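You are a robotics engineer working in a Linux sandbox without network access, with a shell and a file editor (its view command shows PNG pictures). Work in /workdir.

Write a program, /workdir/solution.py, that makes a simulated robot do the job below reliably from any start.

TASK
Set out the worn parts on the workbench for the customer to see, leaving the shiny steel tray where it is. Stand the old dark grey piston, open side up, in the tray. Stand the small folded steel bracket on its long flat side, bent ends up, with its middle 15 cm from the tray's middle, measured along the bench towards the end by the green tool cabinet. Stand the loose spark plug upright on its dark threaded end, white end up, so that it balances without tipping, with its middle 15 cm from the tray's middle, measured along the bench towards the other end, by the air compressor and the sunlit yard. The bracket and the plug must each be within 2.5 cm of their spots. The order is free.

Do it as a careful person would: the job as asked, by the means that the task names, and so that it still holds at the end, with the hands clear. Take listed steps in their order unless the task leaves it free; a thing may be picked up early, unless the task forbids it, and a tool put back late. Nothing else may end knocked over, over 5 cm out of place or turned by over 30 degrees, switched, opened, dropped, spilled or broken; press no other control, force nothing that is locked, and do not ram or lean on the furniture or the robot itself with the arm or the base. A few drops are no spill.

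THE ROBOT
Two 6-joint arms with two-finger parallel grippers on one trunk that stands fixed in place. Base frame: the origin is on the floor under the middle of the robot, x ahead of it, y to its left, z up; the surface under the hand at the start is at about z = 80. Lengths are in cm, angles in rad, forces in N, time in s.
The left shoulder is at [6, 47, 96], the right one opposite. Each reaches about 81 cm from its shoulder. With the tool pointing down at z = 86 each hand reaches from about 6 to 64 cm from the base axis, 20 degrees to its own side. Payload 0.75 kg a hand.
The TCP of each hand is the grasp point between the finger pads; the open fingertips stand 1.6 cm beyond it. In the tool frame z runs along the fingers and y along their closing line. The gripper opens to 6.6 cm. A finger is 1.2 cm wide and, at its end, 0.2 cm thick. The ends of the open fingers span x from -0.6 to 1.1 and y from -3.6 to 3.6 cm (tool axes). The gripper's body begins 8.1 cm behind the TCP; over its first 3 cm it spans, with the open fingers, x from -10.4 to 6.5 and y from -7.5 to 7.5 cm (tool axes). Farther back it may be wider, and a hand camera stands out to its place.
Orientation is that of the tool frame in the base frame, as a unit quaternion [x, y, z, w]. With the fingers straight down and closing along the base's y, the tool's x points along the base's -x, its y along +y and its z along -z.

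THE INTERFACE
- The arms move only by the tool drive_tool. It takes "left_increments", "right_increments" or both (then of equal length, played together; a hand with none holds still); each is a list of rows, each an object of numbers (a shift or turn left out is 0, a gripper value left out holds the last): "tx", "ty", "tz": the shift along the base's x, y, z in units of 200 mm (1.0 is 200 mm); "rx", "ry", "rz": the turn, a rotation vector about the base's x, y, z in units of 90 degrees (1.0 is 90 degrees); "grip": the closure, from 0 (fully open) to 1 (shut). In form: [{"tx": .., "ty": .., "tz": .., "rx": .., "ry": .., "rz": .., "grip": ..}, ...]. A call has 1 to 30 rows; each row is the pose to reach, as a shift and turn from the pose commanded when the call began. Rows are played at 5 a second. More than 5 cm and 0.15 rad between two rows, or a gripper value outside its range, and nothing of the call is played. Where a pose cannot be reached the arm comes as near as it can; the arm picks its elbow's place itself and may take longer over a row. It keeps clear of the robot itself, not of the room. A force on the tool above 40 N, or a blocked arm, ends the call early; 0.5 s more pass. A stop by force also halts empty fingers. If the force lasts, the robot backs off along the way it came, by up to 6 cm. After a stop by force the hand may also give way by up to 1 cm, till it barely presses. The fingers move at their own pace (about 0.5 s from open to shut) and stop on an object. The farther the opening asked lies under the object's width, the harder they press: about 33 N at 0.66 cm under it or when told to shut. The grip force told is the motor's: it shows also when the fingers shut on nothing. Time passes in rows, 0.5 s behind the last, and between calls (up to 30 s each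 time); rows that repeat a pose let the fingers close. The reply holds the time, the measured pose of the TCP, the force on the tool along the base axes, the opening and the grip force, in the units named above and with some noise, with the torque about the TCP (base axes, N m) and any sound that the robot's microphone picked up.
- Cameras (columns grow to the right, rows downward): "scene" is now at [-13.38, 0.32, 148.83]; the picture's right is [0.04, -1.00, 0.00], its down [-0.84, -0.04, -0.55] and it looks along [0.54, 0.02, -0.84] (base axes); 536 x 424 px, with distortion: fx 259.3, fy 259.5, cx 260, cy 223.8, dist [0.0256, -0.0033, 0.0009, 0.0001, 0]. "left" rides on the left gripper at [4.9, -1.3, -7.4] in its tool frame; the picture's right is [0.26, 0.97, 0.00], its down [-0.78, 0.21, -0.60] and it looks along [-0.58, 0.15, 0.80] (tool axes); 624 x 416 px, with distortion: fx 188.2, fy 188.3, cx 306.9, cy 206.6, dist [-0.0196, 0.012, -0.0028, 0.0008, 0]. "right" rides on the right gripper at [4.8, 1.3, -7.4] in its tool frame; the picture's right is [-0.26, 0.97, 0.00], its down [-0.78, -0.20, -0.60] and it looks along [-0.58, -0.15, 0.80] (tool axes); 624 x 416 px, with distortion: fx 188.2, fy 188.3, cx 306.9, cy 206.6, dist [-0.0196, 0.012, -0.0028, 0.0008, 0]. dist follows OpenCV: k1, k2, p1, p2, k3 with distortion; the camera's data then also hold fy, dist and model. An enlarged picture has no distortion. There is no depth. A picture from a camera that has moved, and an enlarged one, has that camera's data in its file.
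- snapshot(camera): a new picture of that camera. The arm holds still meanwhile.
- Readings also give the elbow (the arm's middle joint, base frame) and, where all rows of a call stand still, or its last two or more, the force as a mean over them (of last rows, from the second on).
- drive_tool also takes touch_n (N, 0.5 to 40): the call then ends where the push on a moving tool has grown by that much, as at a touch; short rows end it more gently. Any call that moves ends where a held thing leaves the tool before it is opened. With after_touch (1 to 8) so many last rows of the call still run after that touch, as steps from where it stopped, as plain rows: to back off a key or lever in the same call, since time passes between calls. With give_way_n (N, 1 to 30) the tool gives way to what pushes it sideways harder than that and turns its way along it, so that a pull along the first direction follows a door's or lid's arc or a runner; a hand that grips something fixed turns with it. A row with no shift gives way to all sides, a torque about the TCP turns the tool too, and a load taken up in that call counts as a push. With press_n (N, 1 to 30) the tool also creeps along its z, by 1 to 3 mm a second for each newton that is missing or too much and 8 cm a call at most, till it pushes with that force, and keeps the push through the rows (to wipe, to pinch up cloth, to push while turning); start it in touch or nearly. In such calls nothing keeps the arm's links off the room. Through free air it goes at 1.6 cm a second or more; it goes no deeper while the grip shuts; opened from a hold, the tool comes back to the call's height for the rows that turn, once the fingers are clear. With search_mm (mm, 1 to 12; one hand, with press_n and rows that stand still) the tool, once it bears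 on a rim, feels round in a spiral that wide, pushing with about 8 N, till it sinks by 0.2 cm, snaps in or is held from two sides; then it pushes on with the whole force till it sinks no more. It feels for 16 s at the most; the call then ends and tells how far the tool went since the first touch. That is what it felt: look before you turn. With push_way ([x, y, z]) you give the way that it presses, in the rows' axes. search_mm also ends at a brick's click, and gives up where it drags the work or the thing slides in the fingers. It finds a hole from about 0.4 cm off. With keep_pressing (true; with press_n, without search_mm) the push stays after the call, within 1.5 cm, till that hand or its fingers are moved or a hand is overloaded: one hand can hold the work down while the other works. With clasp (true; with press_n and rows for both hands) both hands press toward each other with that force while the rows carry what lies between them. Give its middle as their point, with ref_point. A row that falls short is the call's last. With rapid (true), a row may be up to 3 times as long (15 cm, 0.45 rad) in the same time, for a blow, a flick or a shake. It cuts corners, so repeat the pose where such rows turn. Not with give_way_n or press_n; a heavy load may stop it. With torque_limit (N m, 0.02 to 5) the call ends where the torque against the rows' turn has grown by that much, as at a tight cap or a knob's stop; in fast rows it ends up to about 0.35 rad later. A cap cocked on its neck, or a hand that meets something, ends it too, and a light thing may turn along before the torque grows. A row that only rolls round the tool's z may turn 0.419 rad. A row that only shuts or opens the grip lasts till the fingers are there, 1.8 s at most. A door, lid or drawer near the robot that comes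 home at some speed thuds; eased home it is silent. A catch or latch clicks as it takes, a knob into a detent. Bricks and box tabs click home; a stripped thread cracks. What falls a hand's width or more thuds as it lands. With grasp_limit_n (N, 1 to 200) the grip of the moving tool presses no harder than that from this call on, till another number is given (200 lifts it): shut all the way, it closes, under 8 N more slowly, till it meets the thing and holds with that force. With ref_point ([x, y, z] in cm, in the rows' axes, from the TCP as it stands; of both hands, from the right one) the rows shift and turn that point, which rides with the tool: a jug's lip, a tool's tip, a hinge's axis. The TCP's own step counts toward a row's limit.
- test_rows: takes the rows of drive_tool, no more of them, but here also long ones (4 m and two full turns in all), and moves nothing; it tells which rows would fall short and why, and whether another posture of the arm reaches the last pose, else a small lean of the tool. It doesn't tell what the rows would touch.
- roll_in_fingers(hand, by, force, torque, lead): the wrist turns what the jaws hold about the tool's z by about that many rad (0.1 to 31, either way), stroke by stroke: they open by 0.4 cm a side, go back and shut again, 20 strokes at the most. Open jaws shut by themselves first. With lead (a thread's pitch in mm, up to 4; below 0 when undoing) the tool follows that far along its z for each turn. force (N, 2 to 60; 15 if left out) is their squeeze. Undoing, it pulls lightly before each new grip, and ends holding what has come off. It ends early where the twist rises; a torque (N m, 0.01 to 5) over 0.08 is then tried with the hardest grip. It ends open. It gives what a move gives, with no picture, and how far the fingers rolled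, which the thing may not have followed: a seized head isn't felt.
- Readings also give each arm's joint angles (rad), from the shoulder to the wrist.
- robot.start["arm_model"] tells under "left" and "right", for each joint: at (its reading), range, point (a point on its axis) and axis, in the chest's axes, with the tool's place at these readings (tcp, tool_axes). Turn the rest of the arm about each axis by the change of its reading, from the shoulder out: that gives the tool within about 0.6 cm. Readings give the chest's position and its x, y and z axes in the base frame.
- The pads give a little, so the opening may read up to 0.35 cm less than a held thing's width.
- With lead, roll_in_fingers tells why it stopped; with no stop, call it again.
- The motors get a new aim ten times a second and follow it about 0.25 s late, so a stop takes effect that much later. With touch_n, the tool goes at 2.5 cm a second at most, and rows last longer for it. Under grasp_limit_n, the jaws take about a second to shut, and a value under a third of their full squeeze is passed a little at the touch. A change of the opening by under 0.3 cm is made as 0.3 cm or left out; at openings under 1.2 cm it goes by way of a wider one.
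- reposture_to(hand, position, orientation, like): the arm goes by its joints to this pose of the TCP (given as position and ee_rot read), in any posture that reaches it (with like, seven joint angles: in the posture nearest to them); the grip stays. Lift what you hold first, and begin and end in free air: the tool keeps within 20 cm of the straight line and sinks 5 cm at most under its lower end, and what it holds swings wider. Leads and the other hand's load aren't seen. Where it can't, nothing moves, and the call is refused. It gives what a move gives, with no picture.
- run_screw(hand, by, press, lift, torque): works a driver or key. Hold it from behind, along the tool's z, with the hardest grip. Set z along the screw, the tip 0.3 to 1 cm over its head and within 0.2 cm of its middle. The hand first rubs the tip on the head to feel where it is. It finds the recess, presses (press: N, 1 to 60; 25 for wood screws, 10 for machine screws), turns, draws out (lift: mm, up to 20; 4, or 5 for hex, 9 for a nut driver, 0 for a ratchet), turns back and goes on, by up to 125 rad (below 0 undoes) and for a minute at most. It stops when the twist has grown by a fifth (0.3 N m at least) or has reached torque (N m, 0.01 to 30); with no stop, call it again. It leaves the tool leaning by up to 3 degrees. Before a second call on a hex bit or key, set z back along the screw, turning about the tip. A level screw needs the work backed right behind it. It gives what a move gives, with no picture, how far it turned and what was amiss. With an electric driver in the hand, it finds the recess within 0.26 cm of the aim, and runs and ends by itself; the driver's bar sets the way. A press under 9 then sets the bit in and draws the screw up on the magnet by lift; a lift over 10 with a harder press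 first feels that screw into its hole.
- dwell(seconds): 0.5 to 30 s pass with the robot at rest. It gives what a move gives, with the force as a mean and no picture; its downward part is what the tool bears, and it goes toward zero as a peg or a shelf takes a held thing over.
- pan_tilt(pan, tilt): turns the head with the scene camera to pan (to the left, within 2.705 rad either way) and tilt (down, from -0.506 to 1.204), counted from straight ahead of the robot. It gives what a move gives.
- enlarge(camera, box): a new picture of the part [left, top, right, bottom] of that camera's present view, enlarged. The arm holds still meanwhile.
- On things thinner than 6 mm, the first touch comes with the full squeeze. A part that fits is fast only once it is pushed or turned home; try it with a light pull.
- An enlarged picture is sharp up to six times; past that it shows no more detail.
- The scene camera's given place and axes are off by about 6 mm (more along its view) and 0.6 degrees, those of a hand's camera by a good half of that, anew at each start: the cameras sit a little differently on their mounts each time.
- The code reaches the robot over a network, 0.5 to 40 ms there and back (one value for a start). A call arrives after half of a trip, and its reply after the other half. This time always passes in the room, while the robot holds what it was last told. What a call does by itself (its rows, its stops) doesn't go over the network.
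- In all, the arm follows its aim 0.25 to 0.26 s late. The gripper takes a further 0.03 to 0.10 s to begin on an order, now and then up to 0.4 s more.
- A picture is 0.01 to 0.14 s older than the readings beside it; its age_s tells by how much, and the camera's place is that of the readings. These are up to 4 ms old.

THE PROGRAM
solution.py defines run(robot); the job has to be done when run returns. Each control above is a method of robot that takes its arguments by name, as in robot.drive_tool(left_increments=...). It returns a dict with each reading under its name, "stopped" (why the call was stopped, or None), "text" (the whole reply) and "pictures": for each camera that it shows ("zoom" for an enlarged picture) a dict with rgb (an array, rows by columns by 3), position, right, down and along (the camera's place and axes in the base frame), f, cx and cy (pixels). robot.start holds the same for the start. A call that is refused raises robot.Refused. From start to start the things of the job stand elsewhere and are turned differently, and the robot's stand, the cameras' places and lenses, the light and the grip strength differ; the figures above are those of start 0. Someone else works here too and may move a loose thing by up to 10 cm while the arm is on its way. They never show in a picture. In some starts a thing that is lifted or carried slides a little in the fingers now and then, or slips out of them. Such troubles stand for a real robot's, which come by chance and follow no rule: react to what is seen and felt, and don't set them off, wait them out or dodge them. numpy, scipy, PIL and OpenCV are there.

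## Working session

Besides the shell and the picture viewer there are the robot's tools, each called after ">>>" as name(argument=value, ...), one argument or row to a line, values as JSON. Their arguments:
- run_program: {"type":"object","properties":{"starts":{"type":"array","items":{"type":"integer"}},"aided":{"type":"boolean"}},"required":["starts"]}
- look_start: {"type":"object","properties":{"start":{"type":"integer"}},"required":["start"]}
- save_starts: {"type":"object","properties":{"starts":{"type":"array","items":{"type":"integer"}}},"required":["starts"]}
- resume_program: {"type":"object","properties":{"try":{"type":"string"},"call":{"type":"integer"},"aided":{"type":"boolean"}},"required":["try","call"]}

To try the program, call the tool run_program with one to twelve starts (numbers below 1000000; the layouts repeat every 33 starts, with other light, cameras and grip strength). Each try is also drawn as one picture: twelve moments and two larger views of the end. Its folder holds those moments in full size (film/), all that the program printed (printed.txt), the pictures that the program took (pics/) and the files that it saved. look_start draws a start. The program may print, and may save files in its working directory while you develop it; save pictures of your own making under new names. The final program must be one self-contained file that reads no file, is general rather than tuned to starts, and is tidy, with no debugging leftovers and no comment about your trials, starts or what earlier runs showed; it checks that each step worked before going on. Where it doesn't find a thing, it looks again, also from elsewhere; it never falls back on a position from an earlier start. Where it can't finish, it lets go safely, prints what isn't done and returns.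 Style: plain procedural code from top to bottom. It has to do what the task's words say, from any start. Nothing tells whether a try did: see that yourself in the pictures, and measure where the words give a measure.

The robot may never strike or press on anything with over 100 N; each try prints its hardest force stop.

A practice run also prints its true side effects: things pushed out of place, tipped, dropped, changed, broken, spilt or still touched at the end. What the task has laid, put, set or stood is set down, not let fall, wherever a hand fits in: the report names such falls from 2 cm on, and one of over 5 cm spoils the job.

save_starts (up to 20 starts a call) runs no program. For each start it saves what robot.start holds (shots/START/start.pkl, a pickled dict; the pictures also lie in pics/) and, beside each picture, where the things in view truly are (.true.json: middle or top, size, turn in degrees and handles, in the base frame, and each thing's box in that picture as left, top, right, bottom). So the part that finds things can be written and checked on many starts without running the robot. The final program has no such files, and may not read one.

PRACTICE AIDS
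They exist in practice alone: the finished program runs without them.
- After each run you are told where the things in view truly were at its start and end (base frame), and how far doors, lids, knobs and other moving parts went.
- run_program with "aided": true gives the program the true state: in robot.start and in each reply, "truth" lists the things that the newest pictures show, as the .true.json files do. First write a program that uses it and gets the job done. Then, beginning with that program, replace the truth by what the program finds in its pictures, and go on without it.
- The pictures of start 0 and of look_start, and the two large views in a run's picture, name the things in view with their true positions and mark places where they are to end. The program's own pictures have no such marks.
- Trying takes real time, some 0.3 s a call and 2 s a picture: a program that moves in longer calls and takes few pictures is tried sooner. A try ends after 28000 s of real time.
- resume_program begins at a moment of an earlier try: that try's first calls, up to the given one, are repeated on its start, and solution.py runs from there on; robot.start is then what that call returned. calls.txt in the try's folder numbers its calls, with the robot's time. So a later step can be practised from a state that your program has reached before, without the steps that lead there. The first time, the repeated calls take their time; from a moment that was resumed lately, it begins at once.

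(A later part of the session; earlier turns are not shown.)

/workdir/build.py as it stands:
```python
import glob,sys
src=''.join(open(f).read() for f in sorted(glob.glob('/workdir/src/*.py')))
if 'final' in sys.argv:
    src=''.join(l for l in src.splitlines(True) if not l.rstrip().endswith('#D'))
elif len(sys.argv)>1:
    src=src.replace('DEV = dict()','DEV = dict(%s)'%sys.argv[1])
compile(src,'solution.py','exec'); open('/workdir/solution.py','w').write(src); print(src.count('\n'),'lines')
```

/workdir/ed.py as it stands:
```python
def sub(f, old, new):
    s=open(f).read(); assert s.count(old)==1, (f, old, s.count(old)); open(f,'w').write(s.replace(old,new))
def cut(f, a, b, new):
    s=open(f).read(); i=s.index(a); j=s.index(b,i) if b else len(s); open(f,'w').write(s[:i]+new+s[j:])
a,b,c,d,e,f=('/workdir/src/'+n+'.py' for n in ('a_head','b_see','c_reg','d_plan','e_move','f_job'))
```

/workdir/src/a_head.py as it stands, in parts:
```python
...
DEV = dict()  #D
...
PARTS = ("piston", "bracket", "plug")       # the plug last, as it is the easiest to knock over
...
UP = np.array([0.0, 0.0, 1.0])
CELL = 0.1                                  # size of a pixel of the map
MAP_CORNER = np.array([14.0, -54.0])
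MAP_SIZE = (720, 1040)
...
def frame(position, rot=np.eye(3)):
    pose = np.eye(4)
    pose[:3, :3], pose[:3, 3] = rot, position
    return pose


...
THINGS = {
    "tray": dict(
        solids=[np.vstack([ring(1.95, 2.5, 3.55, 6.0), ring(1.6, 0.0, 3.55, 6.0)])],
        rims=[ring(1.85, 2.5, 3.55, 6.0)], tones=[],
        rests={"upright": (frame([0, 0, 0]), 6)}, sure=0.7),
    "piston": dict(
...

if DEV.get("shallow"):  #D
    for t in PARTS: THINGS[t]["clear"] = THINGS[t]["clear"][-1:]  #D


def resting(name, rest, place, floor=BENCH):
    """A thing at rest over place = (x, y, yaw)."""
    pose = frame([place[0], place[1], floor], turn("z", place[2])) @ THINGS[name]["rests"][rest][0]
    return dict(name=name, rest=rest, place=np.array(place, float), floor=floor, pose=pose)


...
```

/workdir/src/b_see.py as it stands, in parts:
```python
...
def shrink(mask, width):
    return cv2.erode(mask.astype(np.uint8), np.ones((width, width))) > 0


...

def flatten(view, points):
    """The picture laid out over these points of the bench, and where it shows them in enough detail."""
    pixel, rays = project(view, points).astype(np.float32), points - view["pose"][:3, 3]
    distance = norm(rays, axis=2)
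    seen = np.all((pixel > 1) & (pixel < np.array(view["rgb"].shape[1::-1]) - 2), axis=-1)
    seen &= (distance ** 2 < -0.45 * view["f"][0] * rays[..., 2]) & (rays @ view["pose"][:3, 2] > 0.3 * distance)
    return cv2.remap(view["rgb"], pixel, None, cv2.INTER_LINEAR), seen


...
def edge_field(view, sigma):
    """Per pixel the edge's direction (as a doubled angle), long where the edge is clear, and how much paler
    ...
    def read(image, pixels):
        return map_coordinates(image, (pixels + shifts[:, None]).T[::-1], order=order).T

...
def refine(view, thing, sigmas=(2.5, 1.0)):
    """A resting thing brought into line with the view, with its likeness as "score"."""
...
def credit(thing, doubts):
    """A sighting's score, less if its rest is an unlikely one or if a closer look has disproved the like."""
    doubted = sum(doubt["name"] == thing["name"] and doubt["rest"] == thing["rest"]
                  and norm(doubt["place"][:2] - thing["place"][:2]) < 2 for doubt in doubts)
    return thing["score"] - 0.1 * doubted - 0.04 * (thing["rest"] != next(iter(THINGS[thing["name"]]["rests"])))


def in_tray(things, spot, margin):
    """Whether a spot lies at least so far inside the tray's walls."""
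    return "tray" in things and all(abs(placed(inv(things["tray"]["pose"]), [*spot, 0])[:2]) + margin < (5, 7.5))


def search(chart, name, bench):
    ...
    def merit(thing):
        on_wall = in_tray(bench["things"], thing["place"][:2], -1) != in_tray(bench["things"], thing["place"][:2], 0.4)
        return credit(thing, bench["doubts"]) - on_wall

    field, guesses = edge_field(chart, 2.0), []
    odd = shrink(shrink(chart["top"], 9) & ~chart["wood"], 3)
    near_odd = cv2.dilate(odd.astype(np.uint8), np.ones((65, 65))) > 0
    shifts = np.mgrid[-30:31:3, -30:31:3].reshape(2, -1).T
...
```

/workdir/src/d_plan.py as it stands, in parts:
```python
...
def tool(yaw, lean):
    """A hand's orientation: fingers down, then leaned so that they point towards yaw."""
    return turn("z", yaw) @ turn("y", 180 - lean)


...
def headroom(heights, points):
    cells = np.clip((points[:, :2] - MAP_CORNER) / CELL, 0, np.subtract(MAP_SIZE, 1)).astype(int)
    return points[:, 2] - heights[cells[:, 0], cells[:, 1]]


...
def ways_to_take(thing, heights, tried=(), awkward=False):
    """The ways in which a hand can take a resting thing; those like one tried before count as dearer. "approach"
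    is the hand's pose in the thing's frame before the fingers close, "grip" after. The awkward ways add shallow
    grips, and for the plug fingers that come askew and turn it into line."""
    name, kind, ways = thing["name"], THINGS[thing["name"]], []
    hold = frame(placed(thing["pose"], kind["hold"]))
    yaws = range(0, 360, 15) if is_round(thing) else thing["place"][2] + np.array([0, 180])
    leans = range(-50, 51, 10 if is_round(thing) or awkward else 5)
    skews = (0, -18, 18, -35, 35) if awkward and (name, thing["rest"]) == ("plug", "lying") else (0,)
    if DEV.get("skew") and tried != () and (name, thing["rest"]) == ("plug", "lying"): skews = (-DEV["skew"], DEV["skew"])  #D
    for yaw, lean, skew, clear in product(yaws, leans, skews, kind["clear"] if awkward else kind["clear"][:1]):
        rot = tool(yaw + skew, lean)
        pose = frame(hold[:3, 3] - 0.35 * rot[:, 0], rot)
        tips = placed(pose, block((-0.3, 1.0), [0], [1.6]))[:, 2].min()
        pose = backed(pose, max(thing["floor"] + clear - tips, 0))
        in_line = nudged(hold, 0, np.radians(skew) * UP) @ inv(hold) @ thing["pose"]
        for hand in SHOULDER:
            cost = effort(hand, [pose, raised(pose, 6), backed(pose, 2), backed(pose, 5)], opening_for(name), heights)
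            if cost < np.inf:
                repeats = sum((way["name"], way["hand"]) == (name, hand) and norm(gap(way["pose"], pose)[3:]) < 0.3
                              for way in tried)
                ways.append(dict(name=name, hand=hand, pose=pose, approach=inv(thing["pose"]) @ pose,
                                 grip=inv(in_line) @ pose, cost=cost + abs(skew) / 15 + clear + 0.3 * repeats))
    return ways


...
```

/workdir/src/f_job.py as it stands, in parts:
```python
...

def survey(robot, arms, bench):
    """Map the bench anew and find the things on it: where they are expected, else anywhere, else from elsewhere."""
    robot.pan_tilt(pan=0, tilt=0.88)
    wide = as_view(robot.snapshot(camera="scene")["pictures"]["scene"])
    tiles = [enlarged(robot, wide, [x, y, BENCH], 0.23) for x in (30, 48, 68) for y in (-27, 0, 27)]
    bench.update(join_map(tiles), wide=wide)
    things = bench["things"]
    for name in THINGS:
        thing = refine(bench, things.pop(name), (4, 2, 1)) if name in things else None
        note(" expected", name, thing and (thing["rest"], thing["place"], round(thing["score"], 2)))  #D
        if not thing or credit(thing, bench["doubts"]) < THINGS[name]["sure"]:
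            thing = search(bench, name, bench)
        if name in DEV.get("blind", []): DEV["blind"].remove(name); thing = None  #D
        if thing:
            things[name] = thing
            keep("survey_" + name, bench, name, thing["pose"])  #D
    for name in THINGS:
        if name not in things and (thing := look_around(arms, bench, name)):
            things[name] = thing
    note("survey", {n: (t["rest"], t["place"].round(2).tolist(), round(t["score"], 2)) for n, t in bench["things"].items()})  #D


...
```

```bash
cd /workdir && for s in 69 70 71; do echo == $s; grep -E "SETBACK|survey|PLAN|seen|search" runs/014_start$s/log.txt | cut -c1-210 | head -40; done; grep -n "did not close" -B6 runs/014_start69/log.txt runs/014_start71/log.txt | cut -c20-200
```

```text
== 69
    9 search tray [('u', [60.7, 4.9, 0.4], (0.87)), ('u', [60.7, 4.9, 0.4], (0.87)), ('u', [62.8, 4.9, 0.4], (0.38)), ('u', [71.6, 6.3, -0.7], (0.36)), ('u', [73.7, -38.5, 1.9], (0.33)), ('u', [58.2, 2.5, 90.1]
   22 search piston [('u', [31.5, 1.6, 0.0], (0.75)), ('l', [65.5, -50.2, 58.6], (0.57)), ('l', [75.2, -48.5, 64.5], (0.55)), ('l', [68.4, -49.1, 61.2], (0.53)), ('l', [58.5, -47.9, 234.8], (0.51)), ('l', [75.3
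   38 search bracket [('u', [29.8, 18.0, 90.2], (0.81)), ('u', [29.8, 18.0, 90.2], (0.81)), ('u', [29.8, 17.7, 270.0], (0.67)), ('u', [29.8, 17.7, 270.0], (0.67)), ('u', [64.4, 0.5, 270.0], (0.51)), ('u', [64.4
   59 search plug [('l', [36.9, -7.2, 0.6], (0.7)), ('l', [70.9, -48.4, 10.2], (0.53)), ('l', [70.9, -48.4, 10.0], (0.53)), ('l', [56.3, -49.7, 333.6], (0.45)), ('l', [56.3, -49.7, 333.6], (0.45)), ('l', [80.0,
   69 search piston [('u', [31.5, 1.7, 0.0], (0.72)), ('u', [31.5, 1.7, 0.0], (0.72)), ('l', [20.9, 21.7, 6.4], (0.51)), ('l', [30.9, 2.0, 183.8], (0.5)), ('l', [20.5, 24.2, 5.9], (0.49)), ('l', [20.3, 41.8, -2
   78 search bracket [('u', [29.8, 18.1, 90.0], (0.8)), ('u', [29.8, 18.1, 90.0], (0.8)), ('u', [29.8, 17.9, 270.0], (0.78)), ('u', [29.8, 17.9, 270.0], (0.78)), ('u', [37.6, -7.5, -2.4], (0.3)), ('u', [23.3, 4
   91 search plug [('l', [37.0, -7.2, -0.8], (0.67)), ('l', [37.0, -7.2, 359.2], (0.67)), ('l', [21.9, 8.2, 264.0], (0.41)), ('l', [20.6, 13.5, 294.4], (0.38)), ('l', [22.6, 40.5, 86.7], (0.35)), ('l', [22.6, 4
   91 survey {'tray': ('up', [60.67, 4.87, 0.41], (0.87)), 'piston': ('up', [31.51, 1.72, 0.0], (0.72)), 'bracket': ('up', [29.8, 18.07, 89.97], (0.8)), 'plug': ('lying', [37.01, -7.23, -0.76], (0.67))}
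   93 PLAN piston False ('left', 'up', [60.7, 4.9, 60.0], 'lean', (40.0), (40.0), (3.61))
   95   seen piston [ 0.06 -0.17  0.  ] 0.81
   97   seen piston [ 0.   -0.01  0.  ] 0.81
   97 SETBACK the fingers did not close on the piston
  100 survey {'tray': ('up', [60.67, 4.87, 0.45], (0.87)), 'piston': ('up', [30.32, 4.3, 0.0], (0.76)), 'bracket': ('up', [29.81, 17.95, 90.18], (0.8)), 'plug': ('lying', [36.88, -7.19, 0.63], (0.7))}
  102 PLAN piston False ('left', 'up', [60.7, 4.9, 345.0], 'lean', (40.0), (40.0), (3.66))
  104   seen piston [0.17 0.01 0.  ] 0.72
  106   seen piston [-0.01  0.01  0.  ] 0.7
  117 survey {'tray': ('up', [60.67, 4.87, 0.44], (0.87)), 'piston': ('up', [60.75, 4.72, 345.0], (0.72)), 'bracket': ('up', [29.81, 17.95, 90.18], (0.81)), 'plug': ('lying', [36.88, -7.19, 0.63], (0.69))}
  117 PLAN bracket False ('left', 'up', [60.6, 19.9, 150.0], 'lean', (15.0), (15.0), (1.73))
  119   seen bracket [-0.01  0.05  1.13] 0.65
  120   seen bracket [-0.01 -0.2  -0.99] 0.62
  129 survey {'tray': ('up', [60.67, 4.87, 0.42], (0.87)), 'piston': ('up', [60.75, 4.73, 345.0], (0.72)), 'bracket': ('up', [60.78, 19.95, 150.54], (0.67)), 'plug': ('lying', [36.88, -7.19, 0.63], (0.7))}
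  129 PLAN plug False ('right', 'up', [60.7, -10.1, 75.0], 'lean', (20.0), (70.0), (3.13))
  132   seen plug [ 0.08 -0.   -0.31] 0.64
  134   seen plug [-0.    0.   -0.19] 0.71
  155   seen plug [-0.01  0.1   0.  ] 0.55
  158 survey {'tray': ('up', [60.67, 4.87, 0.45], (0.87)), 'piston': ('up', [60.75, 4.73, 345.0], (0.73)), 'bracket': ('up', [60.78, 19.96, 150.54], (0.67)), 'plug': ('up', [60.52, -10.19, 75.0], (0.57))}
== 70
    9 search tray [('u', [56.1, -10.4, -0.8], (0.87)), ('u', [56.1, -10.4, -0.8], (0.87)), ('u', [56.1, -10.4, -0.8], (0.87)), ('u', [56.1, -10.4, -0.8], (0.87)), ('u', [49.9, 2.9, 91.0], (0.33)), ('u', [52.5, 
   24 search piston [('u', [44.5, 5.6, 0.0], (0.71)), ('u', [44.5, 5.6, 0.0], (0.71)), ('u', [44.5, 5.6, 0.0], (0.71)), ('l', [43.9, 5.5, 0.6], (0.6)), ('l', [43.9, 5.5, 0.2], (0.6)), ('l', [43.7, 5.4, 193.0], 
   42 search bracket [('u', [36.1, 12.0, 90.0], (0.8)), ('u', [36.1, 12.0, 90.0], (0.8)), ('u', [36.1, 11.8, 268.7], (0.67)), ('u', [36.1, 11.8, 268.7], (0.67)), ('u', [59.1, -13.9, 253.0], (0.47)), ('u', [60.2
   65 search plug [('l', [35.3, -12.5, -0.6], (0.69)), ('l', [72.6, 47.8, 12.5], (0.49)), ('l', [72.6, 47.8, 12.5], (0.49)), ('l', [68.4, 44.4, 3.4], (0.48)), ('l', [70.6, 45.8, 187.3], (0.43)), ('l', [67.8, 44
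   74 search piston [('l', [19.6, 22.3, 184.4], (0.5)), ('l', [19.6, 24.2, -1.1], (0.48)), ('l', [19.7, 26.1, 1.3], (0.45)), ('l', [19.1, 27.8, 353.4], (0.45)), ('l', [19.5, 17.1, -0.9], (0.44)), ('l', [19.1, 2
   82 search piston [('u', [44.5, 5.7, 0.0], (0.75)), ('u', [44.5, 5.7, 0.0], (0.75)), ('u', [44.5, 5.7, 0.0], (0.75)), ('u', [44.5, 5.7, 0.0], (0.75)), ('l', [44.2, 5.8, 330.2], (0.51)), ('l', [44.1, 6.0, 155.
   92 search bracket [('u', [36.0, 12.1, 270.0], (0.57)), ('u', [36.0, 12.1, 270.0], (0.57)), ('u', [35.9, 12.0, 94.4], (0.54)), ('u', [35.9, 12.0, 94.4], (0.54)), ('u', [36.0, -13.1, 2.8], (0.31)), ('u', [35.6
  104 search plug [('l', [35.4, -12.5, 358.5], (0.68)), ('l', [35.4, -12.5, -1.5], (0.68)), ('l', [20.5, 12.3, 282.7], (0.41)), ('l', [20.2, 13.8, 286.7], (0.39)), ('l', [20.2, 13.8, 286.8], (0.39)), ('l', [35.
  105 survey {'tray': ('up', [56.14, -10.41, -0.79], (0.87)), 'piston': ('up', [44.49, 5.68, 0.0], (0.75)), 'bracket': ('up', [36.0, 12.09, 269.99], (0.57)), 'plug': ('lying', [35.42, -12.53, 358.49], (0.68))}
  106 PLAN piston False ('right', 'up', [56.1, -10.4, 345.0], 'lean', (40.0), (40.0), (3.15))
  108   seen piston [ 0.09 -0.14  0.  ] 0.79
  110   seen piston [-0.02  0.05  0.  ] 0.8
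  119 survey {'tray': ('up', [56.14, -10.4, -0.56], (0.88)), 'piston': ('up', [56.45, -9.83, 345.0], (0.7)), 'bracket': ('up', [36.11, 11.78, 270.01], (0.67)), 'plug': ('lying', [35.28, -12.49, 359.45], (0.69))
  120 PLAN bracket False ('right', 'up', [56.4, 4.6, 240.0], 'lean', (35.0), (35.0), (2.92))
  122   seen bracket [-0.89  4.44  1.49] 0.16
  122 SETBACK the bracket is not as expected
  140 search bracket [('u', [41.3, 12.2, 75.5], (0.79)), ('u', [41.3, 12.2, 75.5], (0.79)), ('u', [41.2, 12.1, 255.4], (0.63)), ('u', [41.2, 12.1, 255.4], (0.63)), ('u', [59.0, -9.4, 245.2], (0.48)), ('u', [56.
  140 survey {'tray': ('up', [56.14, -10.41, -0.42], (0.88)), 'piston': ('up', [56.45, -9.83, 345.0], (0.7)), 'bracket': ('up', [41.26, 12.23, 75.53], (0.79)), 'plug': ('lying', [35.28, -12.49, 359.48], (0.69))
  140 PLAN bracket False ('left', 'up', [56.4, 4.6, 120.0], 'lean', (25.0), (25.0), (1.7))
  142   seen bracket [-0.03  0.14  0.73] 0.5
  144   seen bracket [ 0.03  0.03 -0.09] 0.51
  153 survey {'tray': ('up', [56.14, -10.41, -0.58], (0.88)), 'piston': ('up', [56.45, -9.83, 345.0], (0.7)), 'bracket': ('up', [56.55, 4.62, 119.69], (0.72)), 'plug': ('lying', [35.28, -12.49, 359.46], (0.69))
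  153 PLAN plug False ('right', 'up', [55.9, -25.4, 75.0], 'lean', (25.0), (65.0), (2.18))
  155   seen plug [ 0.03  0.04 -0.49] 0.65
  157   seen plug [ 0.02 -0.01 -0.07] 0.69
  177   seen plug [0.03 0.04 0.  ] 0.55
  180 survey {'tray': ('up', [56.14, -10.41, -0.62], (0.88)), 'piston': ('up', [56.45, -9.83, 345.0], (0.7)), 'bracket': ('up', [56.55, 4.62, 119.78], (0.73)), 'plug': ('up', [55.86, -25.34, 75.0], (0.58))}
== 71
   10 search tray [('u', [50.4, -7.1, 180.0], (0.88)), ('u', [50.4, -7.1, -0.0], (0.88)), ('u', [50.4, -5.8, -0.1], (0.55)), ('u', [51.1, -9.4, 91.0], (0.36)), ('u', [51.1, -4.6, 90.9], (0.35)), ('u', [48.2, -5
   23 search piston [('u', [26.0, -15.1, 0.0], (0.78)), ('u', [26.0, -15.1, 0.0], (0.78)), ('l', [25.5, -14.9, 171.5], (0.51)), ('u', [64.9, 40.0, 0.0], (0.46)), ('l', [25.9, -15.0, 347.8], (0.47)), ('l', [26.1
   41 search bracket [('u', [41.0, 16.9, 90.0], (0.78)), ('u', [41.0, 16.7, 270.0], (0.63)), ('u', [54.2, -11.7, 270.0], (0.5)), ('u', [47.8, -10.2, 270.1], (0.5)), ('u', [50.4, -12.9, -2.3], (0.49)), ('u', [54
   64 search plug [('l', [36.6, -18.3, -0.4], (0.69)), ('l', [69.5, 37.9, 6.8], (0.46)), ('l', [72.3, 39.9, 4.5], (0.46)), ('l', [73.0, 40.9, 8.9], (0.46)), ('l', [68.2, 44.4, 80.0], (0.45)), ('l', [51.1, -13.8
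   72 search piston [('l', [20.2, 20.7, 367.4], (0.55)), ('l', [20.0, 22.7, 358.6], (0.51)), ('l', [20.1, 34.3, 358.2], (0.51)), ('l', [20.1, 34.3, 358.2], (0.51)), ('l', [20.3, 20.7, 186.5], (0.49)), ('l', [20
   81 search bracket [('u', [37.3, -19.2, 2.3], (0.31)), ('u', [37.0, -19.2, 180.7], (0.3)), ('u', [21.1, 11.4, 100.1], (0.24)), ('u', [39.5, -19.1, 180.0], (0.22)), ('u', [21.4, 14.7, 88.8], (0.21)), ('u', [23
   88 search bracket [('u', [40.9, 17.0, 90.0], (0.75)), ('u', [40.9, 17.0, 90.0], (0.75)), ('u', [40.9, 16.7, 270.1], (0.71)), ('u', [40.9, 16.7, 270.1], (0.71)), ('u', [49.4, -13.5, 181.2], (0.39)), ('u', [51
   98 search plug [('l', [36.7, -18.4, 358.2], (0.67)), ('l', [36.7, -18.4, -1.8], (0.67)), ('l', [36.7, -18.4, 358.2], (0.67)), ('l', [20.8, 13.5, 292.2], (0.4)), ('l', [21.1, 11.6, 280.5], (0.4)), ('u', [22.0
   99 survey {'tray': ('up', [50.37, -7.07, 180.0], (0.88)), 'piston': ('lying', [20.24, 20.7, 367.39], (0.55)), 'bracket': ('up', [40.9, 16.98, 90.0], (0.75)), 'plug': ('lying', [36.75, -18.44, 358.22], (0.67)
   99 PLAN piston False ('left', 'up', [50.4, -7.1, 285.0], 'lean', (40.0), (50.0), (4.03))
  101   seen piston [ 0.61  0.81 -7.55] 0.38
  103   seen piston [-0.01  0.54 -2.23] 0.4
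  103 SETBACK the fingers did not close on the piston
  119 search piston [('u', [26.1, -15.1, 0.0], (0.78)), ('u', [26.1, -15.1, 0.0], (0.78)), ('l', [25.5, -14.9, 171.5], (0.51)), ('u', [64.9, 40.0, 0.0], (0.45)), ('l', [25.8, -15.0, 347.7], (0.47)), ('l', [26.1
  120 survey {'tray': ('up', [50.38, -7.07, 180.0], (0.88)), 'piston': ('up', [26.06, -15.06, 0.0], (0.78)), 'bracket': ('up', [40.96, 16.86, 90.01], (0.78)), 'plug': ('lying', [36.62, -18.33, 359.59], (0.69))}
  121 PLAN piston False ('right', 'up', [50.4, -7.1, 45.0], 'lean', (20.0), (20.0), (2.65))
  123   seen piston [0.15 0.02 0.  ] 0.78
  125   seen piston [-0.06  0.44  0.  ] 0.07
  125 SETBACK the piston is not as expected
  141 search piston [('u', [34.4, -12.7, 0.0], (0.78)), ('l', [33.7, -12.6, 167.1], (0.56)), ('l', [33.9, -12.7, 350.8], (0.51)), ('u', [65.3, 40.0, 0.0], (0.44)), ('l', [71.9, 45.7, 114.2], (0.43)), ('u', [68.
  142 survey {'tray': ('up', [50.37, -7.06, 180.0], (0.88)), 'piston': ('up', [34.42, -12.75, 0.0], (0.78)), 'bracket': ('up', [40.96, 16.85, 90.03], (0.78)), 'plug': ('lying', [36.62, -18.32, 359.56], (0.7))}
  143 PLAN piston False ('right', 'up', [50.4, -7.1, 300.0], 'lean', (20.0), (20.0), (2.59))
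  145   seen piston [ 0.17 -0.02  0.  ] 0.66
  147   seen piston [-0.01  0.02  0.  ] 0.67
  156 survey {'tray': ('up', [50.37, -7.06, 179.99], (0.89)), 'piston': ('up', [50.15, -6.82, 300.0], (0.75)), 'bracket': ('up', [40.96, 16.85, 90.04], (0.78)), 'plug': ('lying', [36.62, -18.33, 359.59], (0.69)
  156 PLAN bracket False ('left', 'up', [50.4, 7.9, 120.0], 'lean', (15.0), (15.0), (1.24))
  158   seen bracket [-0.08 -0.05  0.07] 0.64
  160   seen bracket [ 0.04 -0.2  -1.38] 0.6
  168 survey {'tray': ('up', [50.37, -7.06, 180.0], (0.89)), 'piston': ('up', [50.15, -6.82, 300.0], (0.75)), 'bracket': ('up', [50.33, 8.15, 120.41], (0.75)), 'plug': ('lying', [36.62, -18.33, 359.58], (0.69))
  168 PLAN plug False ('right', 'up', [50.3, -22.1, 90.0], 'lean', (25.0), (65.0), (1.96))
  170   seen plug [0.03 0.01 0.01] 0.67
  172   seen plug [ 0.01  0.   -0.06] 0.69
  191   seen plug [0.05 0.05 0.  ] 0.56
  194 survey {'tray': ('up', [50.37, -7.06, 180.0], (0.89)), 'piston': ('up', [50.14, -6.82, 300.0], (0.75)), 'bracket': ('up', [50.33, 8.15, 120.43], (0.75)), 'plug': ('up', [50.36, -22.07, 90.0], (0.57))}
g.txt-132-   97    drive l 1 [ 0.    0.07 -0.51 -0.85  0.26  0.3 ] -> [32.05  2.22 84.46] w 6.6 F [-0.5, 0.6, 3.3]   []
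g.txt-133-   97    drive l 1 [ 0.03  0.21 -0.6   0.    0.    0.  ] -> [32.2   2.29 84.22] w 6.6 F [0.5, -1.0, 5.9]   []
g.txt-134-   97    drive l 1 [-0.12  0.14 -0.36  0.1   0.37  0.79] -> [32.1   2.46 83.83] w 6.6 F [4.1, -3.8, 4.8]   []
g.txt-135-   97   settle 3 [-0.02 -0.03  0.03 -0.07 -0.09 -0.08]
g.txt-136-   97   at pick [-0.02 -0.03  0.03 -0.07 -0.09 -0.08]
g.txt-137-   97    drive l 5 [0. 0. 0. 0. 0. 0.] -> [32.18  2.39 83.86] w 2.07 F [2.4, -2.1, 7.3]   []
g.txt:138:   97 SETBACK the fingers did not close on the piston

g.txt-123-  103   settle 2 [ 0.03 -0.01  0.05  0.43  0.13 -0.7 ]
g.txt-124-  103    drive l 1 [ 0.03 -0.01 -0.45  0.    0.    0.  ] -> [22.24 21.96 83.49] w 6.59 F [4.9, -2.8, 5.1]   []
g.txt-125-  103   settle 1 [ 0.04  0.03 -0.07  0.43  0.13 -0.7 ]
g.txt-126-  103    drive l 1 [0.  0.  0.4 0.  0.  0. ] -> [22.19 22.   83.47] w 6.59 F [5.5, -3.8, -0.4]   []
g.txt-127-  103   at pick [ 0.09 -0.01 -0.05  0.43 -0.02 -0.7 ]
g.txt-128-  103    drive l 5 [0. 0. 0. 0. 0. 0.] -> [22.06 22.12 83.45] w 0.0 F [7.7, -5.4, -0.2]   []
g.txt:129:  103 SETBACK the fingers did not close on the piston
```

```bash
cd /workdir && cat > /tmp/e.py <<'EOF'
exec(open('/workdir/ed.py').read())
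sub(b,'''def flatten(view, points):''','''def look_up(layer, points):
    """What a layer of the map holds under these points."""
    cells = np.clip((points[..., :2] - MAP_CORNER) / CELL, 0, np.subtract(MAP_SIZE, 1)).astype(int)
    return layer[cells[..., 0], cells[..., 1]]


def flatten(view, points):''')
sub(d,'''    cells = np.clip((points[:, :2] - MAP_CORNER) / CELL, 0, np.subtract(MAP_SIZE, 1)).astype(int)
    return points[:, 2] - heights[cells[:, 0], cells[:, 1]]
''','''    return points[:, 2] - look_up(heights, points)
''')
sub(b,'''        on_wall = in_tray(bench["things"], thing["place"][:2], -1) != in_tray(bench["things"], thing["place"][:2], 0.4)
        return credit(thing, bench["doubts"]) - on_wall

    field, guesses = edge_field(chart, 2.0), []
    odd = shrink(shrink(chart["top"], 9) & ~chart["wood"], 3)
''','''        spot = thing["place"][:2]
        on_wall = in_tray(bench["things"], spot, -1) != in_tray(bench["things"], spot, 0.4)
        return credit(thing, bench["doubts"]) - (on_wall or not look_up(top, spot))

    field, top, guesses = edge_field(chart, 2.0), shrink(chart["top"], 9), []
    odd = shrink(top & ~chart["wood"], 3)
''')
sub(d,'pose = frame(hold[:3, 3] - 0.35 * rot[:, 0], rot)','pose = frame(hold[:3, 3] - 0.35 * rot[:, 0] + 0.7 * (clear - kind["clear"][0]) * UP, rot)')
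sub(d,'''    for yaw, lean, skew, clear in product(''','''    for yaw, lean, skew, clear in product(''')
sub(d,'''        rot = tool(yaw + skew, lean)
''','''        if DEV.get("shallow"): clear = kind["clear"][-1]  #D
        rot = tool(yaw + skew, lean)
''')
sub(a,'''\nif DEV.get("shallow"):  #D\n    for t in PARTS: THINGS[t]["clear"] = THINGS[t]["clear"][-1:]  #D\n''','')
sub(f,'''        thing = refine(bench, things.pop(name), (4, 2, 1)) if name in things else None
''','''        thing = recover(bench, things.pop(name)) if name in things else None
''')
sub(f,'''def survey(''','''def recover(bench, thing):
    """A thing brought into line with the map near where it was, whichever end is which."""
    both_ways = [resting(thing["name"], thing["rest"], thing["place"] + [0, 0, yaw], thing["floor"]) for yaw in (0, 180)]
    return max((refine(bench, way, (4, 2, 1)) for way in both_ways), key=lambda way: way["score"])


def survey(''')
EOF
python /tmp/e.py; sed -i 's/recover(/find_again(/' src/f_job.py; python build.py 'blind=["bracket","piston"], shallow=1'; sed -n 126,136p src/a_head.py
```

```text
1026 lines
        solids=[rod(0.5, 0, 1.92), rod(0.85, 1.92, 3.0), rod(0.53, 3.0, 5.8), rod(0.2, 5.8, 6.6)],
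        rims=[ring(0.5, 5.8)], tones=[(0, 0, 0.2, -1), (0, 0, 0.6, -1), (0, 0, 4.4, 1), (0, 0, 5.3, 1)],
        rests={"lying": (frame([-3.3, 0, 0.8], turn("y", 90)), 6), "upright": (frame([0, 0, 0]), 360)},
        hold=(0, 0, 4.6), width=1.1, clear=(0.1,), sure=0.5),
}


def resting(name, rest, place, floor=BENCH):
    """A thing at rest over place = (x, y, yaw)."""
    pose = frame([place[0], place[1], floor], turn("z", place[2])) @ THINGS[name]["rests"][rest][0]
    return dict(name=name, rest=rest, place=np.array(place, float), floor=floor, pose=pose)
```

>>> run_program(
  starts=[69,71,72,73],
)

```text
start 69: the program ran to its end; ended at 290 s after 224 calls; force stops 0; side effects: none; picture: runs/015_start69/film.png
truly, at the start (base frame, cm): old piston middle [31.0, 0.9, 81.8], turned -86.0 degrees; bolt dish top [60.5, 4.0, 80.4], turned -90.0 degrees; steel bracket middle [29.3, 17.5, 81.0], turned -90.0 degrees; workbench top [73.0, 22.5, 80.0], turned -90.0 degrees; old spark plug middle [36.4, -8.0, 80.8], turned -90.0 degrees; right bench drawer middle [38.9, -2.5, 67.0], slid to 0.0 (shut 0.0, open 34.0); parts tray middle [60.5, 4.0, 81.2], turned -90.0 degrees; spark plug middle [65.0, 52.0, 91.2], turned -90.0 degrees
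truly, at the end (base frame, cm): old piston middle [60.5, 3.9, 82.2], turned -102.0 degrees; bolt dish top [60.5, 4.0, 80.4], turned -90.0 degrees; steel bracket middle [60.3, 19.1, 81.0], turned -31.0 degrees; workbench top [73.0, 22.5, 80.0], turned -90.0 degrees; old spark plug middle [60.2, -11.3, 83.3], turned 42.0 degrees
truly, parts that move: right bench drawer slides from 0 (shut) to 340 (open) mm: 0 at the start, 0 to 0 on the way, 0 at the end; left bench drawer slides from 0 (shut) to 340 (open) mm: 0 at the start, 0 to 0 on the way, 0 at the end
All three parts stand on their spots.

start 71: the program ran to its end; ended at 315 s after 230 calls; force stops 0; side effects: none; picture: runs/015_start71/film.png
truly, at the start (base frame, cm): old piston middle [26.0, -14.8, 81.8], turned 105.0 degrees; bolt dish top [50.2, -6.7, 80.4], turned -90.0 degrees; steel bracket middle [40.5, 17.2, 81.0], turned -90.0 degrees; workbench top [73.0, 12.5, 80.0], turned -90.0 degrees; old spark plug middle [36.4, -18.0, 80.8], turned -90.0 degrees; parts tray middle [50.2, -6.7, 81.2], turned -90.0 degrees; right bench drawer middle [38.9, -12.5, 67.0], slid to 0.0 (shut 0.0, open 34.0); left bench drawer middle [38.9, 40.5, 67.0], slid to 0.0 (shut 0.0, open 34.0)
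truly, at the end (base frame, cm): old piston middle [50.1, -6.5, 82.2], turned 151.0 degrees; bolt dish top [50.2, -6.7, 80.4], turned -90.0 degrees; steel bracket middle [50.0, 8.4, 81.0], turned -60.0 degrees; workbench top [73.0, 12.5, 80.0], turned -90.0 degrees; old spark plug middle [50.0, -21.7, 83.3], turned 61.0 degrees
truly, parts that move: right bench drawer slides from 0 (shut) to 340 (open) mm: 0 at the start, 0 to 0 on the way, 0 at the end; left bench drawer slides from 0 (shut) to 340 (open) mm: 0 at the start, 0 to 0 on the way, 0 at the end
All three parts stand on their spots.

start 72: the program ran to its end; ended at 305 s after 245 calls; force stops 0; side effects: none; picture: runs/015_start72/film.png
truly, at the start (base frame, cm): old piston middle [38.6, -7.8, 81.8], turned 4.0 degrees; bolt dish top [57.9, 5.6, 80.4], turned -90.0 degrees; steel bracket middle [29.4, 13.5, 81.0], turned -90.0 degrees; workbench top [78.0, 17.5, 80.0], turned -90.0 degrees; old spark plug middle [41.4, -13.0, 80.8], turned -90.0 degrees; parts tray middle [57.9, 5.6, 81.2], turned -90.0 degrees; right bench drawer middle [43.9, -7.5, 67.0], slid to 0.0 (shut 0.0, open 34.0)
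truly, at the end (base frame, cm): old piston middle [57.6, 5.5, 82.2], turned 21.0 degrees; bolt dish top [57.9, 5.6, 80.4], turned -90.0 degrees; steel bracket middle [57.8, 20.5, 81.0], turned -44.0 degrees; workbench top [78.0, 17.5, 80.0], turned -90.0 degrees; old spark plug middle [57.7, -9.4, 83.3], turned 47.0 degrees
truly, parts that move: right bench drawer slides from 0 (shut) to 340 (open) mm: 0 at the start, 0 to 0 on the way, 0 at the end; left bench drawer slides from 0 (shut) to 340 (open) mm: 0 at the start, 0 to 0 on the way, 0 at the end
the piston slipped out of the fingers
All three parts stand on their spots.

start 73: the program ran to its end; ended at 321 s after 267 calls; force stops 0; side effects: none; picture: runs/015_start73/film.png
truly, at the start (base frame, cm): old piston middle [47.0, -11.9, 81.8], turned -153.0 degrees; bolt dish top [61.5, -9.5, 80.4], turned -90.0 degrees; steel bracket middle [36.4, 8.3, 81.0], turned -90.0 degrees; workbench top [73.0, 7.5, 80.0], turned -90.0 degrees; old spark plug middle [36.4, -23.0, 80.8], turned -90.0 degrees; parts tray middle [61.5, -9.5, 81.2], turned -90.0 degrees; right bench drawer middle [38.9, -17.5, 67.0], slid to 0.0 (shut 0.0, open 34.0)
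truly, at the end (base frame, cm): old piston middle [61.5, -9.4, 82.2], turned -138.0 degrees; bolt dish top [61.5, -9.5, 80.4], turned -90.0 degrees; steel bracket middle [61.6, 5.3, 81.0], turned -45.0 degrees; workbench top [73.0, 7.5, 80.0], turned -90.0 degrees; old spark plug middle [61.5, -24.6, 83.3], turned 44.0 degrees
truly, parts that move: right bench drawer slides from 0 (shut) to 340 (open) mm: 0 at the start, 0 to 0 on the way, 0 at the end; left bench drawer slides from 0 (shut) to 340 (open) mm: 0 at the start, 0 to 0 on the way, 0 at the end
the bracket slipped out of the fingers
All three parts stand on their spots.
```

```bash
cd /workdir && python build.py
```

```text
1026 lines
```

>>> run_program(
  starts=[74,75,76,77,78,79,80,81,82,83,84,85],
)

```text
start 74: the program ran to its end; ended at 234 s after 206 calls; force stops 0; side effects: none; picture: runs/016_start74/film.png
truly, at the start (base frame, cm): old piston middle [27.5, 12.0, 81.8], turned -98.0 degrees; bolt dish top [48.0, 5.0, 80.4], turned -90.0 degrees; steel bracket middle [39.8, 15.2, 81.0], turned -90.0 degrees; workbench top [73.0, 17.5, 80.0], turned -90.0 degrees; old spark plug middle [36.4, -13.0, 80.8], turned -90.0 degrees; parts tray middle [48.0, 5.0, 81.2], turned -90.0 degrees; right bench drawer middle [38.9, -7.5, 67.0], slid to 0.0 (shut 0.0, open 34.0); spark plug middle [65.0, 47.0, 91.2], turned -90.0 degrees; left bench drawer middle [38.9, 45.5, 67.0], slid to 0.0 (shut 0.0, open 34.0)
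truly, at the end (base frame, cm): old piston middle [48.1, 5.2, 82.2], turned -143.0 degrees; bolt dish top [48.0, 5.0, 80.4], turned -90.0 degrees; steel bracket middle [48.0, 19.9, 81.0], turned -74.0 degrees; workbench top [73.0, 17.5, 80.0], turned -90.0 degrees; old spark plug middle [47.8, -9.9, 83.3], turned 59.0 degrees; left bench drawer middle [38.9, 45.5, 67.0], slid to 0.0 (shut 0.0, open 34.0)
truly, parts that move: right bench drawer slides from 0 (shut) to 340 (open) mm: 0 at the start, 0 to 0 on the way, 0 at the end; left bench drawer slides from 0 (shut) to 340 (open) mm: 0 at the start, 0 to 0 on the way, 0 at the end
All three parts stand on their spots.

start 75: the program ran to its end; ended at 232 s after 210 calls; force stops 0; side effects: none; picture: runs/016_start75/film.png
truly, at the start (base frame, cm): old piston middle [33.2, -5.6, 81.8], turned -24.0 degrees; bolt dish top [53.0, -13.8, 80.4], turned -90.0 degrees; steel bracket middle [32.3, 4.7, 81.0], turned -90.0 degrees; workbench top [78.0, 12.5, 80.0], turned -90.0 degrees; old spark plug middle [41.4, -18.0, 80.8], turned -90.0 degrees; parts tray middle [53.0, -13.8, 81.2], turned -90.0 degrees; right bench drawer middle [43.9, -12.5, 67.0], slid to 0.0 (shut 0.0, open 34.0)
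truly, at the end (base frame, cm): old piston middle [52.7, -13.7, 82.2], turned -10.0 degrees; bolt dish top [53.0, -13.8, 80.4], turned -90.0 degrees; steel bracket middle [52.9, 1.1, 81.0], turned -46.0 degrees; workbench top [78.0, 12.5, 80.0], turned -90.0 degrees; old spark plug middle [52.9, -28.7, 83.3], turned 57.0 degrees
truly, parts that move: right bench drawer slides from 0 (shut) to 340 (open) mm: 0 at the start, 0 to 0 on the way, 0 at the end; left bench drawer slides from 0 (shut) to 340 (open) mm: 0 at the start, 0 to 0 on the way, 0 at the end
All three parts stand on their spots.

start 76: the program ran to its end; ended at 296 s after 270 calls; force stops 0; side effects: none; picture: runs/016_start76/film.png
truly, at the start (base frame, cm): old piston middle [34.2, 0.0, 81.8], turned -116.0 degrees; bolt dish top [53.8, -1.7, 80.4], turned -90.0 degrees; steel bracket middle [43.8, 8.7, 81.0], turned -90.0 degrees; workbench top [78.0, 22.5, 80.0], turned -90.0 degrees; old spark plug middle [41.4, -8.0, 80.8], turned -90.0 degrees; parts tray middle [53.8, -1.7, 81.2], turned -90.0 degrees; right bench drawer middle [43.9, -2.5, 67.0], slid to 0.0 (shut 0.0, open 34.0)
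truly, at the end (base frame, cm): old piston middle [53.6, -1.6, 82.2], turned -100.0 degrees; bolt dish top [53.8, -1.7, 80.4], turned -90.0 degrees; steel bracket middle [53.9, 13.2, 81.0], turned -75.0 degrees; workbench top [78.0, 22.5, 80.0], turned -90.0 degrees; old spark plug middle [53.8, -16.9, 83.3], turned 57.0 degrees
truly, parts that move: right bench drawer slides from 0 (shut) to 340 (open) mm: 0 at the start, 0 to 0 on the way, 0 at the end; left bench drawer slides from 0 (shut) to 340 (open) mm: 0 at the start, 0 to 0 on the way, 0 at the end
All three parts stand on their spots.

start 77: the program ran to its end; ended at 238 s after 208 calls; force stops 0; side effects: none; picture: runs/016_start77/film.png
truly, at the start (base frame, cm): old piston middle [34.0, 3.9, 81.8], turned -2.0 degrees; bolt dish top [49.3, -11.3, 80.4], turned -90.0 degrees; steel bracket middle [37.1, 20.4, 81.0], turned -90.0 degrees; workbench top [73.0, 17.5, 80.0], turned -90.0 degrees; old spark plug middle [36.4, -13.0, 80.8], turned -90.0 degrees; parts tray middle [49.3, -11.3, 81.2], turned -90.0 degrees; right bench drawer middle [38.9, -7.5, 67.0], slid to 0.0 (shut 0.0, open 34.0)
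truly, at the end (base frame, cm): old piston middle [49.2, -11.3, 82.2], turned -20.0 degrees; bolt dish top [49.3, -11.3, 80.4], turned -90.0 degrees; steel bracket middle [49.3, 3.6, 81.0], turned -59.0 degrees; workbench top [73.0, 17.5, 80.0], turned -90.0 degrees; old spark plug middle [49.4, -26.4, 83.3], turned 61.0 degrees
truly, parts that move: right bench drawer slides from 0 (shut) to 340 (open) mm: 0 at the start, 0 to 0 on the way, 0 at the end; left bench drawer slides from 0 (shut) to 340 (open) mm: 0 at the start, 0 to 0 on the way, 0 at the end
All three parts stand on their spots.

start 78: the program ran to its end; ended at 236 s after 211 calls; force stops 0; side effects: none; picture: runs/016_start78/film.png
truly, at the start (base frame, cm): old piston middle [36.5, -3.3, 81.8], turned 2.0 degrees; bolt dish top [54.9, 5.2, 80.4], turned -90.0 degrees; steel bracket middle [37.3, 25.5, 81.0], turned -90.0 degrees; workbench top [73.0, 17.5, 80.0], turned -90.0 degrees; old spark plug middle [36.4, -13.0, 80.8], turned -90.0 degrees; parts tray middle [54.9, 5.2, 81.2], turned -90.0 degrees; right bench drawer middle [38.9, -7.5, 67.0], slid to 0.0 (shut 0.0, open 34.0)
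truly, at the end (base frame, cm): old piston middle [54.8, 5.3, 82.2], turned -13.0 degrees; bolt dish top [54.9, 5.2, 80.4], turned -90.0 degrees; steel bracket middle [54.8, 20.0, 81.0], turned -44.0 degrees; workbench top [73.0, 17.5, 80.0], turned -90.0 degrees; old spark plug middle [54.8, -9.9, 83.3], turned 61.0 degrees
truly, parts that move: right bench drawer slides from 0 (shut) to 340 (open) mm: 0 at the start, 0 to 0 on the way, 0 at the end; left bench drawer slides from 0 (shut) to 340 (open) mm: 0 at the start, 0 to 0 on the way, 0 at the end
All three parts stand on their spots.

start 79: the program ran to its end; ended at 271 s after 244 calls; force stops 0; side effects: none; picture: runs/016_start79/film.png
truly, at the start (base frame, cm): old piston middle [30.9, 4.5, 81.8], turned 78.0 degrees; bolt dish top [50.1, 3.2, 80.4], turned -90.0 degrees; steel bracket middle [33.2, 24.3, 81.0], turned -90.0 degrees; workbench top [73.0, 17.5, 80.0], turned -90.0 degrees; old spark plug middle [36.4, -13.0, 80.8], turned -90.0 degrees; parts tray middle [50.1, 3.2, 81.2], turned -90.0 degrees; right bench drawer middle [38.9, -7.5, 67.0], slid to 0.0 (shut 0.0, open 34.0)
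truly, at the end (base frame, cm): old piston middle [49.7, 3.3, 82.2], turned 66.0 degrees; bolt dish top [50.1, 3.2, 80.4], turned -90.0 degrees; steel bracket middle [50.0, 18.4, 81.0], turned -75.0 degrees; workbench top [73.0, 17.5, 80.0], turned -90.0 degrees; old spark plug middle [50.0, -11.9, 83.3], turned 63.0 degrees; left bench drawer middle [38.9, 45.5, 67.0], slid to 0.0 (shut 0.0, open 34.0)
truly, parts that move: right bench drawer slides from 0 (shut) to 340 (open) mm: 0 at the start, 0 to 0 on the way, 0 at the end; left bench drawer slides from 0 (shut) to 340 (open) mm: 0 at the start, 0 to 0 on the way, 0 at the end
the plug slipped out of the fingers
All three parts stand on their spots.

start 80: the program ran to its end; ended at 251 s after 223 calls; force stops 0; side effects: none; picture: runs/016_start80/film.png
truly, at the start (base frame, cm): old piston middle [28.0, 13.1, 81.8], turned 76.0 degrees; bolt dish top [55.9, -6.1, 80.4], turned -90.0 degrees; steel bracket middle [39.2, 0.1, 81.0], turned -90.0 degrees; workbench top [73.0, 17.5, 80.0], turned -90.0 degrees; old spark plug middle [36.4, -13.0, 80.8], turned -90.0 degrees; parts tray middle [55.9, -6.1, 81.2], turned -90.0 degrees; right bench drawer middle [38.9, -7.5, 67.0], slid to 0.0 (shut 0.0, open 34.0)
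truly, at the end (base frame, cm): old piston middle [55.8, -6.0, 82.2], turned 46.0 degrees; bolt dish top [55.9, -6.1, 80.4], turned -90.0 degrees; steel bracket middle [55.8, 8.9, 81.0], turned -44.0 degrees; workbench top [73.0, 17.5, 80.0], turned -90.0 degrees; old spark plug middle [55.8, -21.0, 83.3], turned 63.0 degrees; left bench drawer middle [38.9, 45.5, 67.0], slid to 0.0 (shut 0.0, open 34.0)
truly, parts that move: right bench drawer slides from 0 (shut) to 340 (open) mm: 0 at the start, 0 to 0 on the way, 0 at the end; left bench drawer slides from 0 (shut) to 340 (open) mm: 0 at the start, 0 to 0 on the way, 0 at the end
All three parts stand on their spots.

start 81: the program ran to its end; ended at 265 s after 239 calls; force stops 0; side effects: none; picture: runs/016_start81/film.png
truly, at the start (base frame, cm): old piston middle [40.9, -6.4, 81.8], turned 144.0 degrees; bolt dish top [59.3, -5.4, 80.4], turned -90.0 degrees; steel bracket middle [28.2, 0.8, 81.0], turned -90.0 degrees; workbench top [73.0, 17.5, 80.0], turned -90.0 degrees; old spark plug middle [36.4, -13.0, 80.8], turned -90.0 degrees; parts tray middle [59.3, -5.4, 81.2], turned -90.0 degrees; right bench drawer middle [38.9, -7.5, 67.0], slid to 0.0 (shut 0.0, open 34.0)
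truly, at the end (base frame, cm): old piston middle [59.2, -5.4, 82.2], turned 175.0 degrees; bolt dish top [59.3, -5.4, 80.4], turned -90.0 degrees; steel bracket middle [59.0, 10.0, 81.0], turned -43.0 degrees; workbench top [73.0, 17.5, 80.0], turned -90.0 degrees; old spark plug middle [59.1, -20.8, 83.3], turned 46.0 degrees
truly, parts that move: right bench drawer slides from 0 (shut) to 340 (open) mm: 0 at the start, 0 to 0 on the way, 0 at the end; left bench drawer slides from 0 (shut) to 340 (open) mm: 0 at the start, 0 to 0 on the way, 0 at the end
Not done: plug

start 82: the program ran to its end; ended at 253 s after 238 calls; force stops 0; side effects: none; picture: runs/016_start82/film.png
truly, at the start (base frame, cm): old piston middle [37.4, -10.6, 81.8], turned -146.0 degrees; bolt dish top [59.0, -1.9, 80.4], turned -90.0 degrees; steel bracket middle [45.2, 3.8, 81.0], turned -90.0 degrees; workbench top [78.0, 12.5, 80.0], turned -90.0 degrees; old spark plug middle [41.4, -18.0, 80.8], turned -90.0 degrees; parts tray middle [59.0, -1.9, 81.2], turned -90.0 degrees; right bench drawer middle [43.9, -12.5, 67.0], slid to 0.0 (shut 0.0, open 34.0)
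truly, at the end (base frame, cm): old piston middle [59.0, -1.8, 82.2], turned -101.0 degrees; bolt dish top [59.0, -1.9, 80.4], turned -90.0 degrees; steel bracket middle [58.7, 12.8, 81.0], turned -61.0 degrees; workbench top [78.0, 12.5, 80.0], turned -90.0 degrees; old spark plug middle [58.8, -16.8, 83.3], turned 44.0 degrees
truly, parts that move: right bench drawer slides from 0 (shut) to 340 (open) mm: 0 at the start, 0 to 0 on the way, 0 at the end; left bench drawer slides from 0 (shut) to 340 (open) mm: 0 at the start, 0 to 0 on the way, 0 at the end
All three parts stand on their spots.

start 83: the program ran to its end; ended at 238 s after 208 calls; force stops 0; side effects: none; picture: runs/016_start83/film.png
truly, at the start (base frame, cm): old piston middle [35.6, 3.1, 81.8], turned -137.0 degrees; bolt dish top [56.8, 2.5, 80.4], turned -90.0 degrees; steel bracket middle [28.7, 21.3, 81.0], turned -90.0 degrees; workbench top [73.0, 17.5, 80.0], turned -90.0 degrees; old spark plug middle [36.4, -13.0, 80.8], turned -90.0 degrees; right bench drawer middle [38.9, -7.5, 67.0], slid to 0.0 (shut 0.0, open 34.0); parts tray middle [56.8, 2.5, 81.2], turned -90.0 degrees
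truly, at the end (base frame, cm): old piston middle [56.6, 2.5, 82.2], turned -152.0 degrees; bolt dish top [56.8, 2.5, 80.4], turned -90.0 degrees; steel bracket middle [56.5, 17.7, 81.0], turned -44.0 degrees; workbench top [73.0, 17.5, 80.0], turned -90.0 degrees; old spark plug middle [56.6, -12.6, 83.3], turned 44.0 degrees
truly, parts that move: right bench drawer slides from 0 (shut) to 340 (open) mm: 0 at the start, 0 to 0 on the way, 0 at the end; left bench drawer slides from 0 (shut) to 340 (open) mm: 0 at the start, 0 to 0 on the way, 0 at the end
All three parts stand on their spots.

start 84: the program ran to its end; ended at 354 s after 294 calls; force stops 0; side effects: none; picture: runs/016_start84/film.png
truly, at the start (base frame, cm): old piston middle [39.9, -6.7, 81.8], turned -153.0 degrees; bolt dish top [63.2, -5.5, 80.4], turned -90.0 degrees; steel bracket middle [40.2, 9.4, 81.0], turned -90.0 degrees; workbench top [73.0, 12.5, 80.0], turned -90.0 degrees; old spark plug middle [36.4, -18.0, 80.8], turned -90.0 degrees; parts tray middle [63.2, -5.5, 81.2], turned -90.0 degrees; right bench drawer middle [38.9, -12.5, 67.0], slid to 0.0 (shut 0.0, open 34.0); left bench drawer middle [38.9, 40.5, 67.0], slid to 0.0 (shut 0.0, open 34.0)
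truly, at the end (base frame, cm): old piston middle [63.2, -5.6, 82.2], turned 155.0 degrees; bolt dish top [63.2, -5.5, 80.4], turned -90.0 degrees; steel bracket middle [63.4, 9.4, 81.0], turned -46.0 degrees; workbench top [73.0, 12.5, 80.0], turned -90.0 degrees; old spark plug middle [63.2, -20.6, 83.3], turned 48.0 degrees; left bench drawer middle [38.9, 40.5, 67.0], slid to 0.0 (shut 0.0, open 34.0)
truly, parts that move: right bench drawer slides from 0 (shut) to 340 (open) mm: 0 at the start, 0 to 0 on the way, 0 at the end; left bench drawer slides from 0 (shut) to 340 (open) mm: 0 at the start, 0 to 0 on the way, 0 at the end
the piston slipped out of the fingers
the bracket is not as expected
All three parts stand on their spots.

start 85: the program ran to its end; ended at 262 s after 243 calls; force stops 0; side effects: none; picture: runs/016_start85/film.png
truly, at the start (base frame, cm): old piston middle [30.0, 4.2, 81.8], turned -135.0 degrees; bolt dish top [61.6, -4.3, 80.4], turned -90.0 degrees; steel bracket middle [39.5, 22.2, 81.0], turned -90.0 degrees; workbench top [73.0, 17.5, 80.0], turned -90.0 degrees; old spark plug middle [36.4, -13.0, 80.8], turned -90.0 degrees; right bench drawer middle [38.9, -7.5, 67.0], slid to 0.0 (shut 0.0, open 34.0); parts tray middle [61.6, -4.3, 81.2], turned -90.0 degrees; spark plug middle [65.0, 47.0, 91.2], turned -90.0 degrees; left bench drawer middle [38.9, 45.5, 67.0], slid to 0.0 (shut 0.0, open 34.0)
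truly, at the end (base frame, cm): old piston middle [61.5, -4.2, 82.2], turned -137.0 degrees; bolt dish top [61.6, -4.3, 80.4], turned -90.0 degrees; steel bracket middle [61.7, 10.4, 81.0], turned -44.0 degrees; workbench top [73.0, 17.5, 80.0], turned -90.0 degrees; old spark plug middle [61.4, -19.2, 83.3], turned 46.0 degrees
truly, parts that move: right bench drawer slides from 0 (shut) to 340 (open) mm: 0 at the start, 0 to 0 on the way, 0 at the end; left bench drawer slides from 0 (shut) to 340 (open) mm: 0 at the start, 0 to 0 on the way, 0 at the end
All three parts stand on their spots.
```

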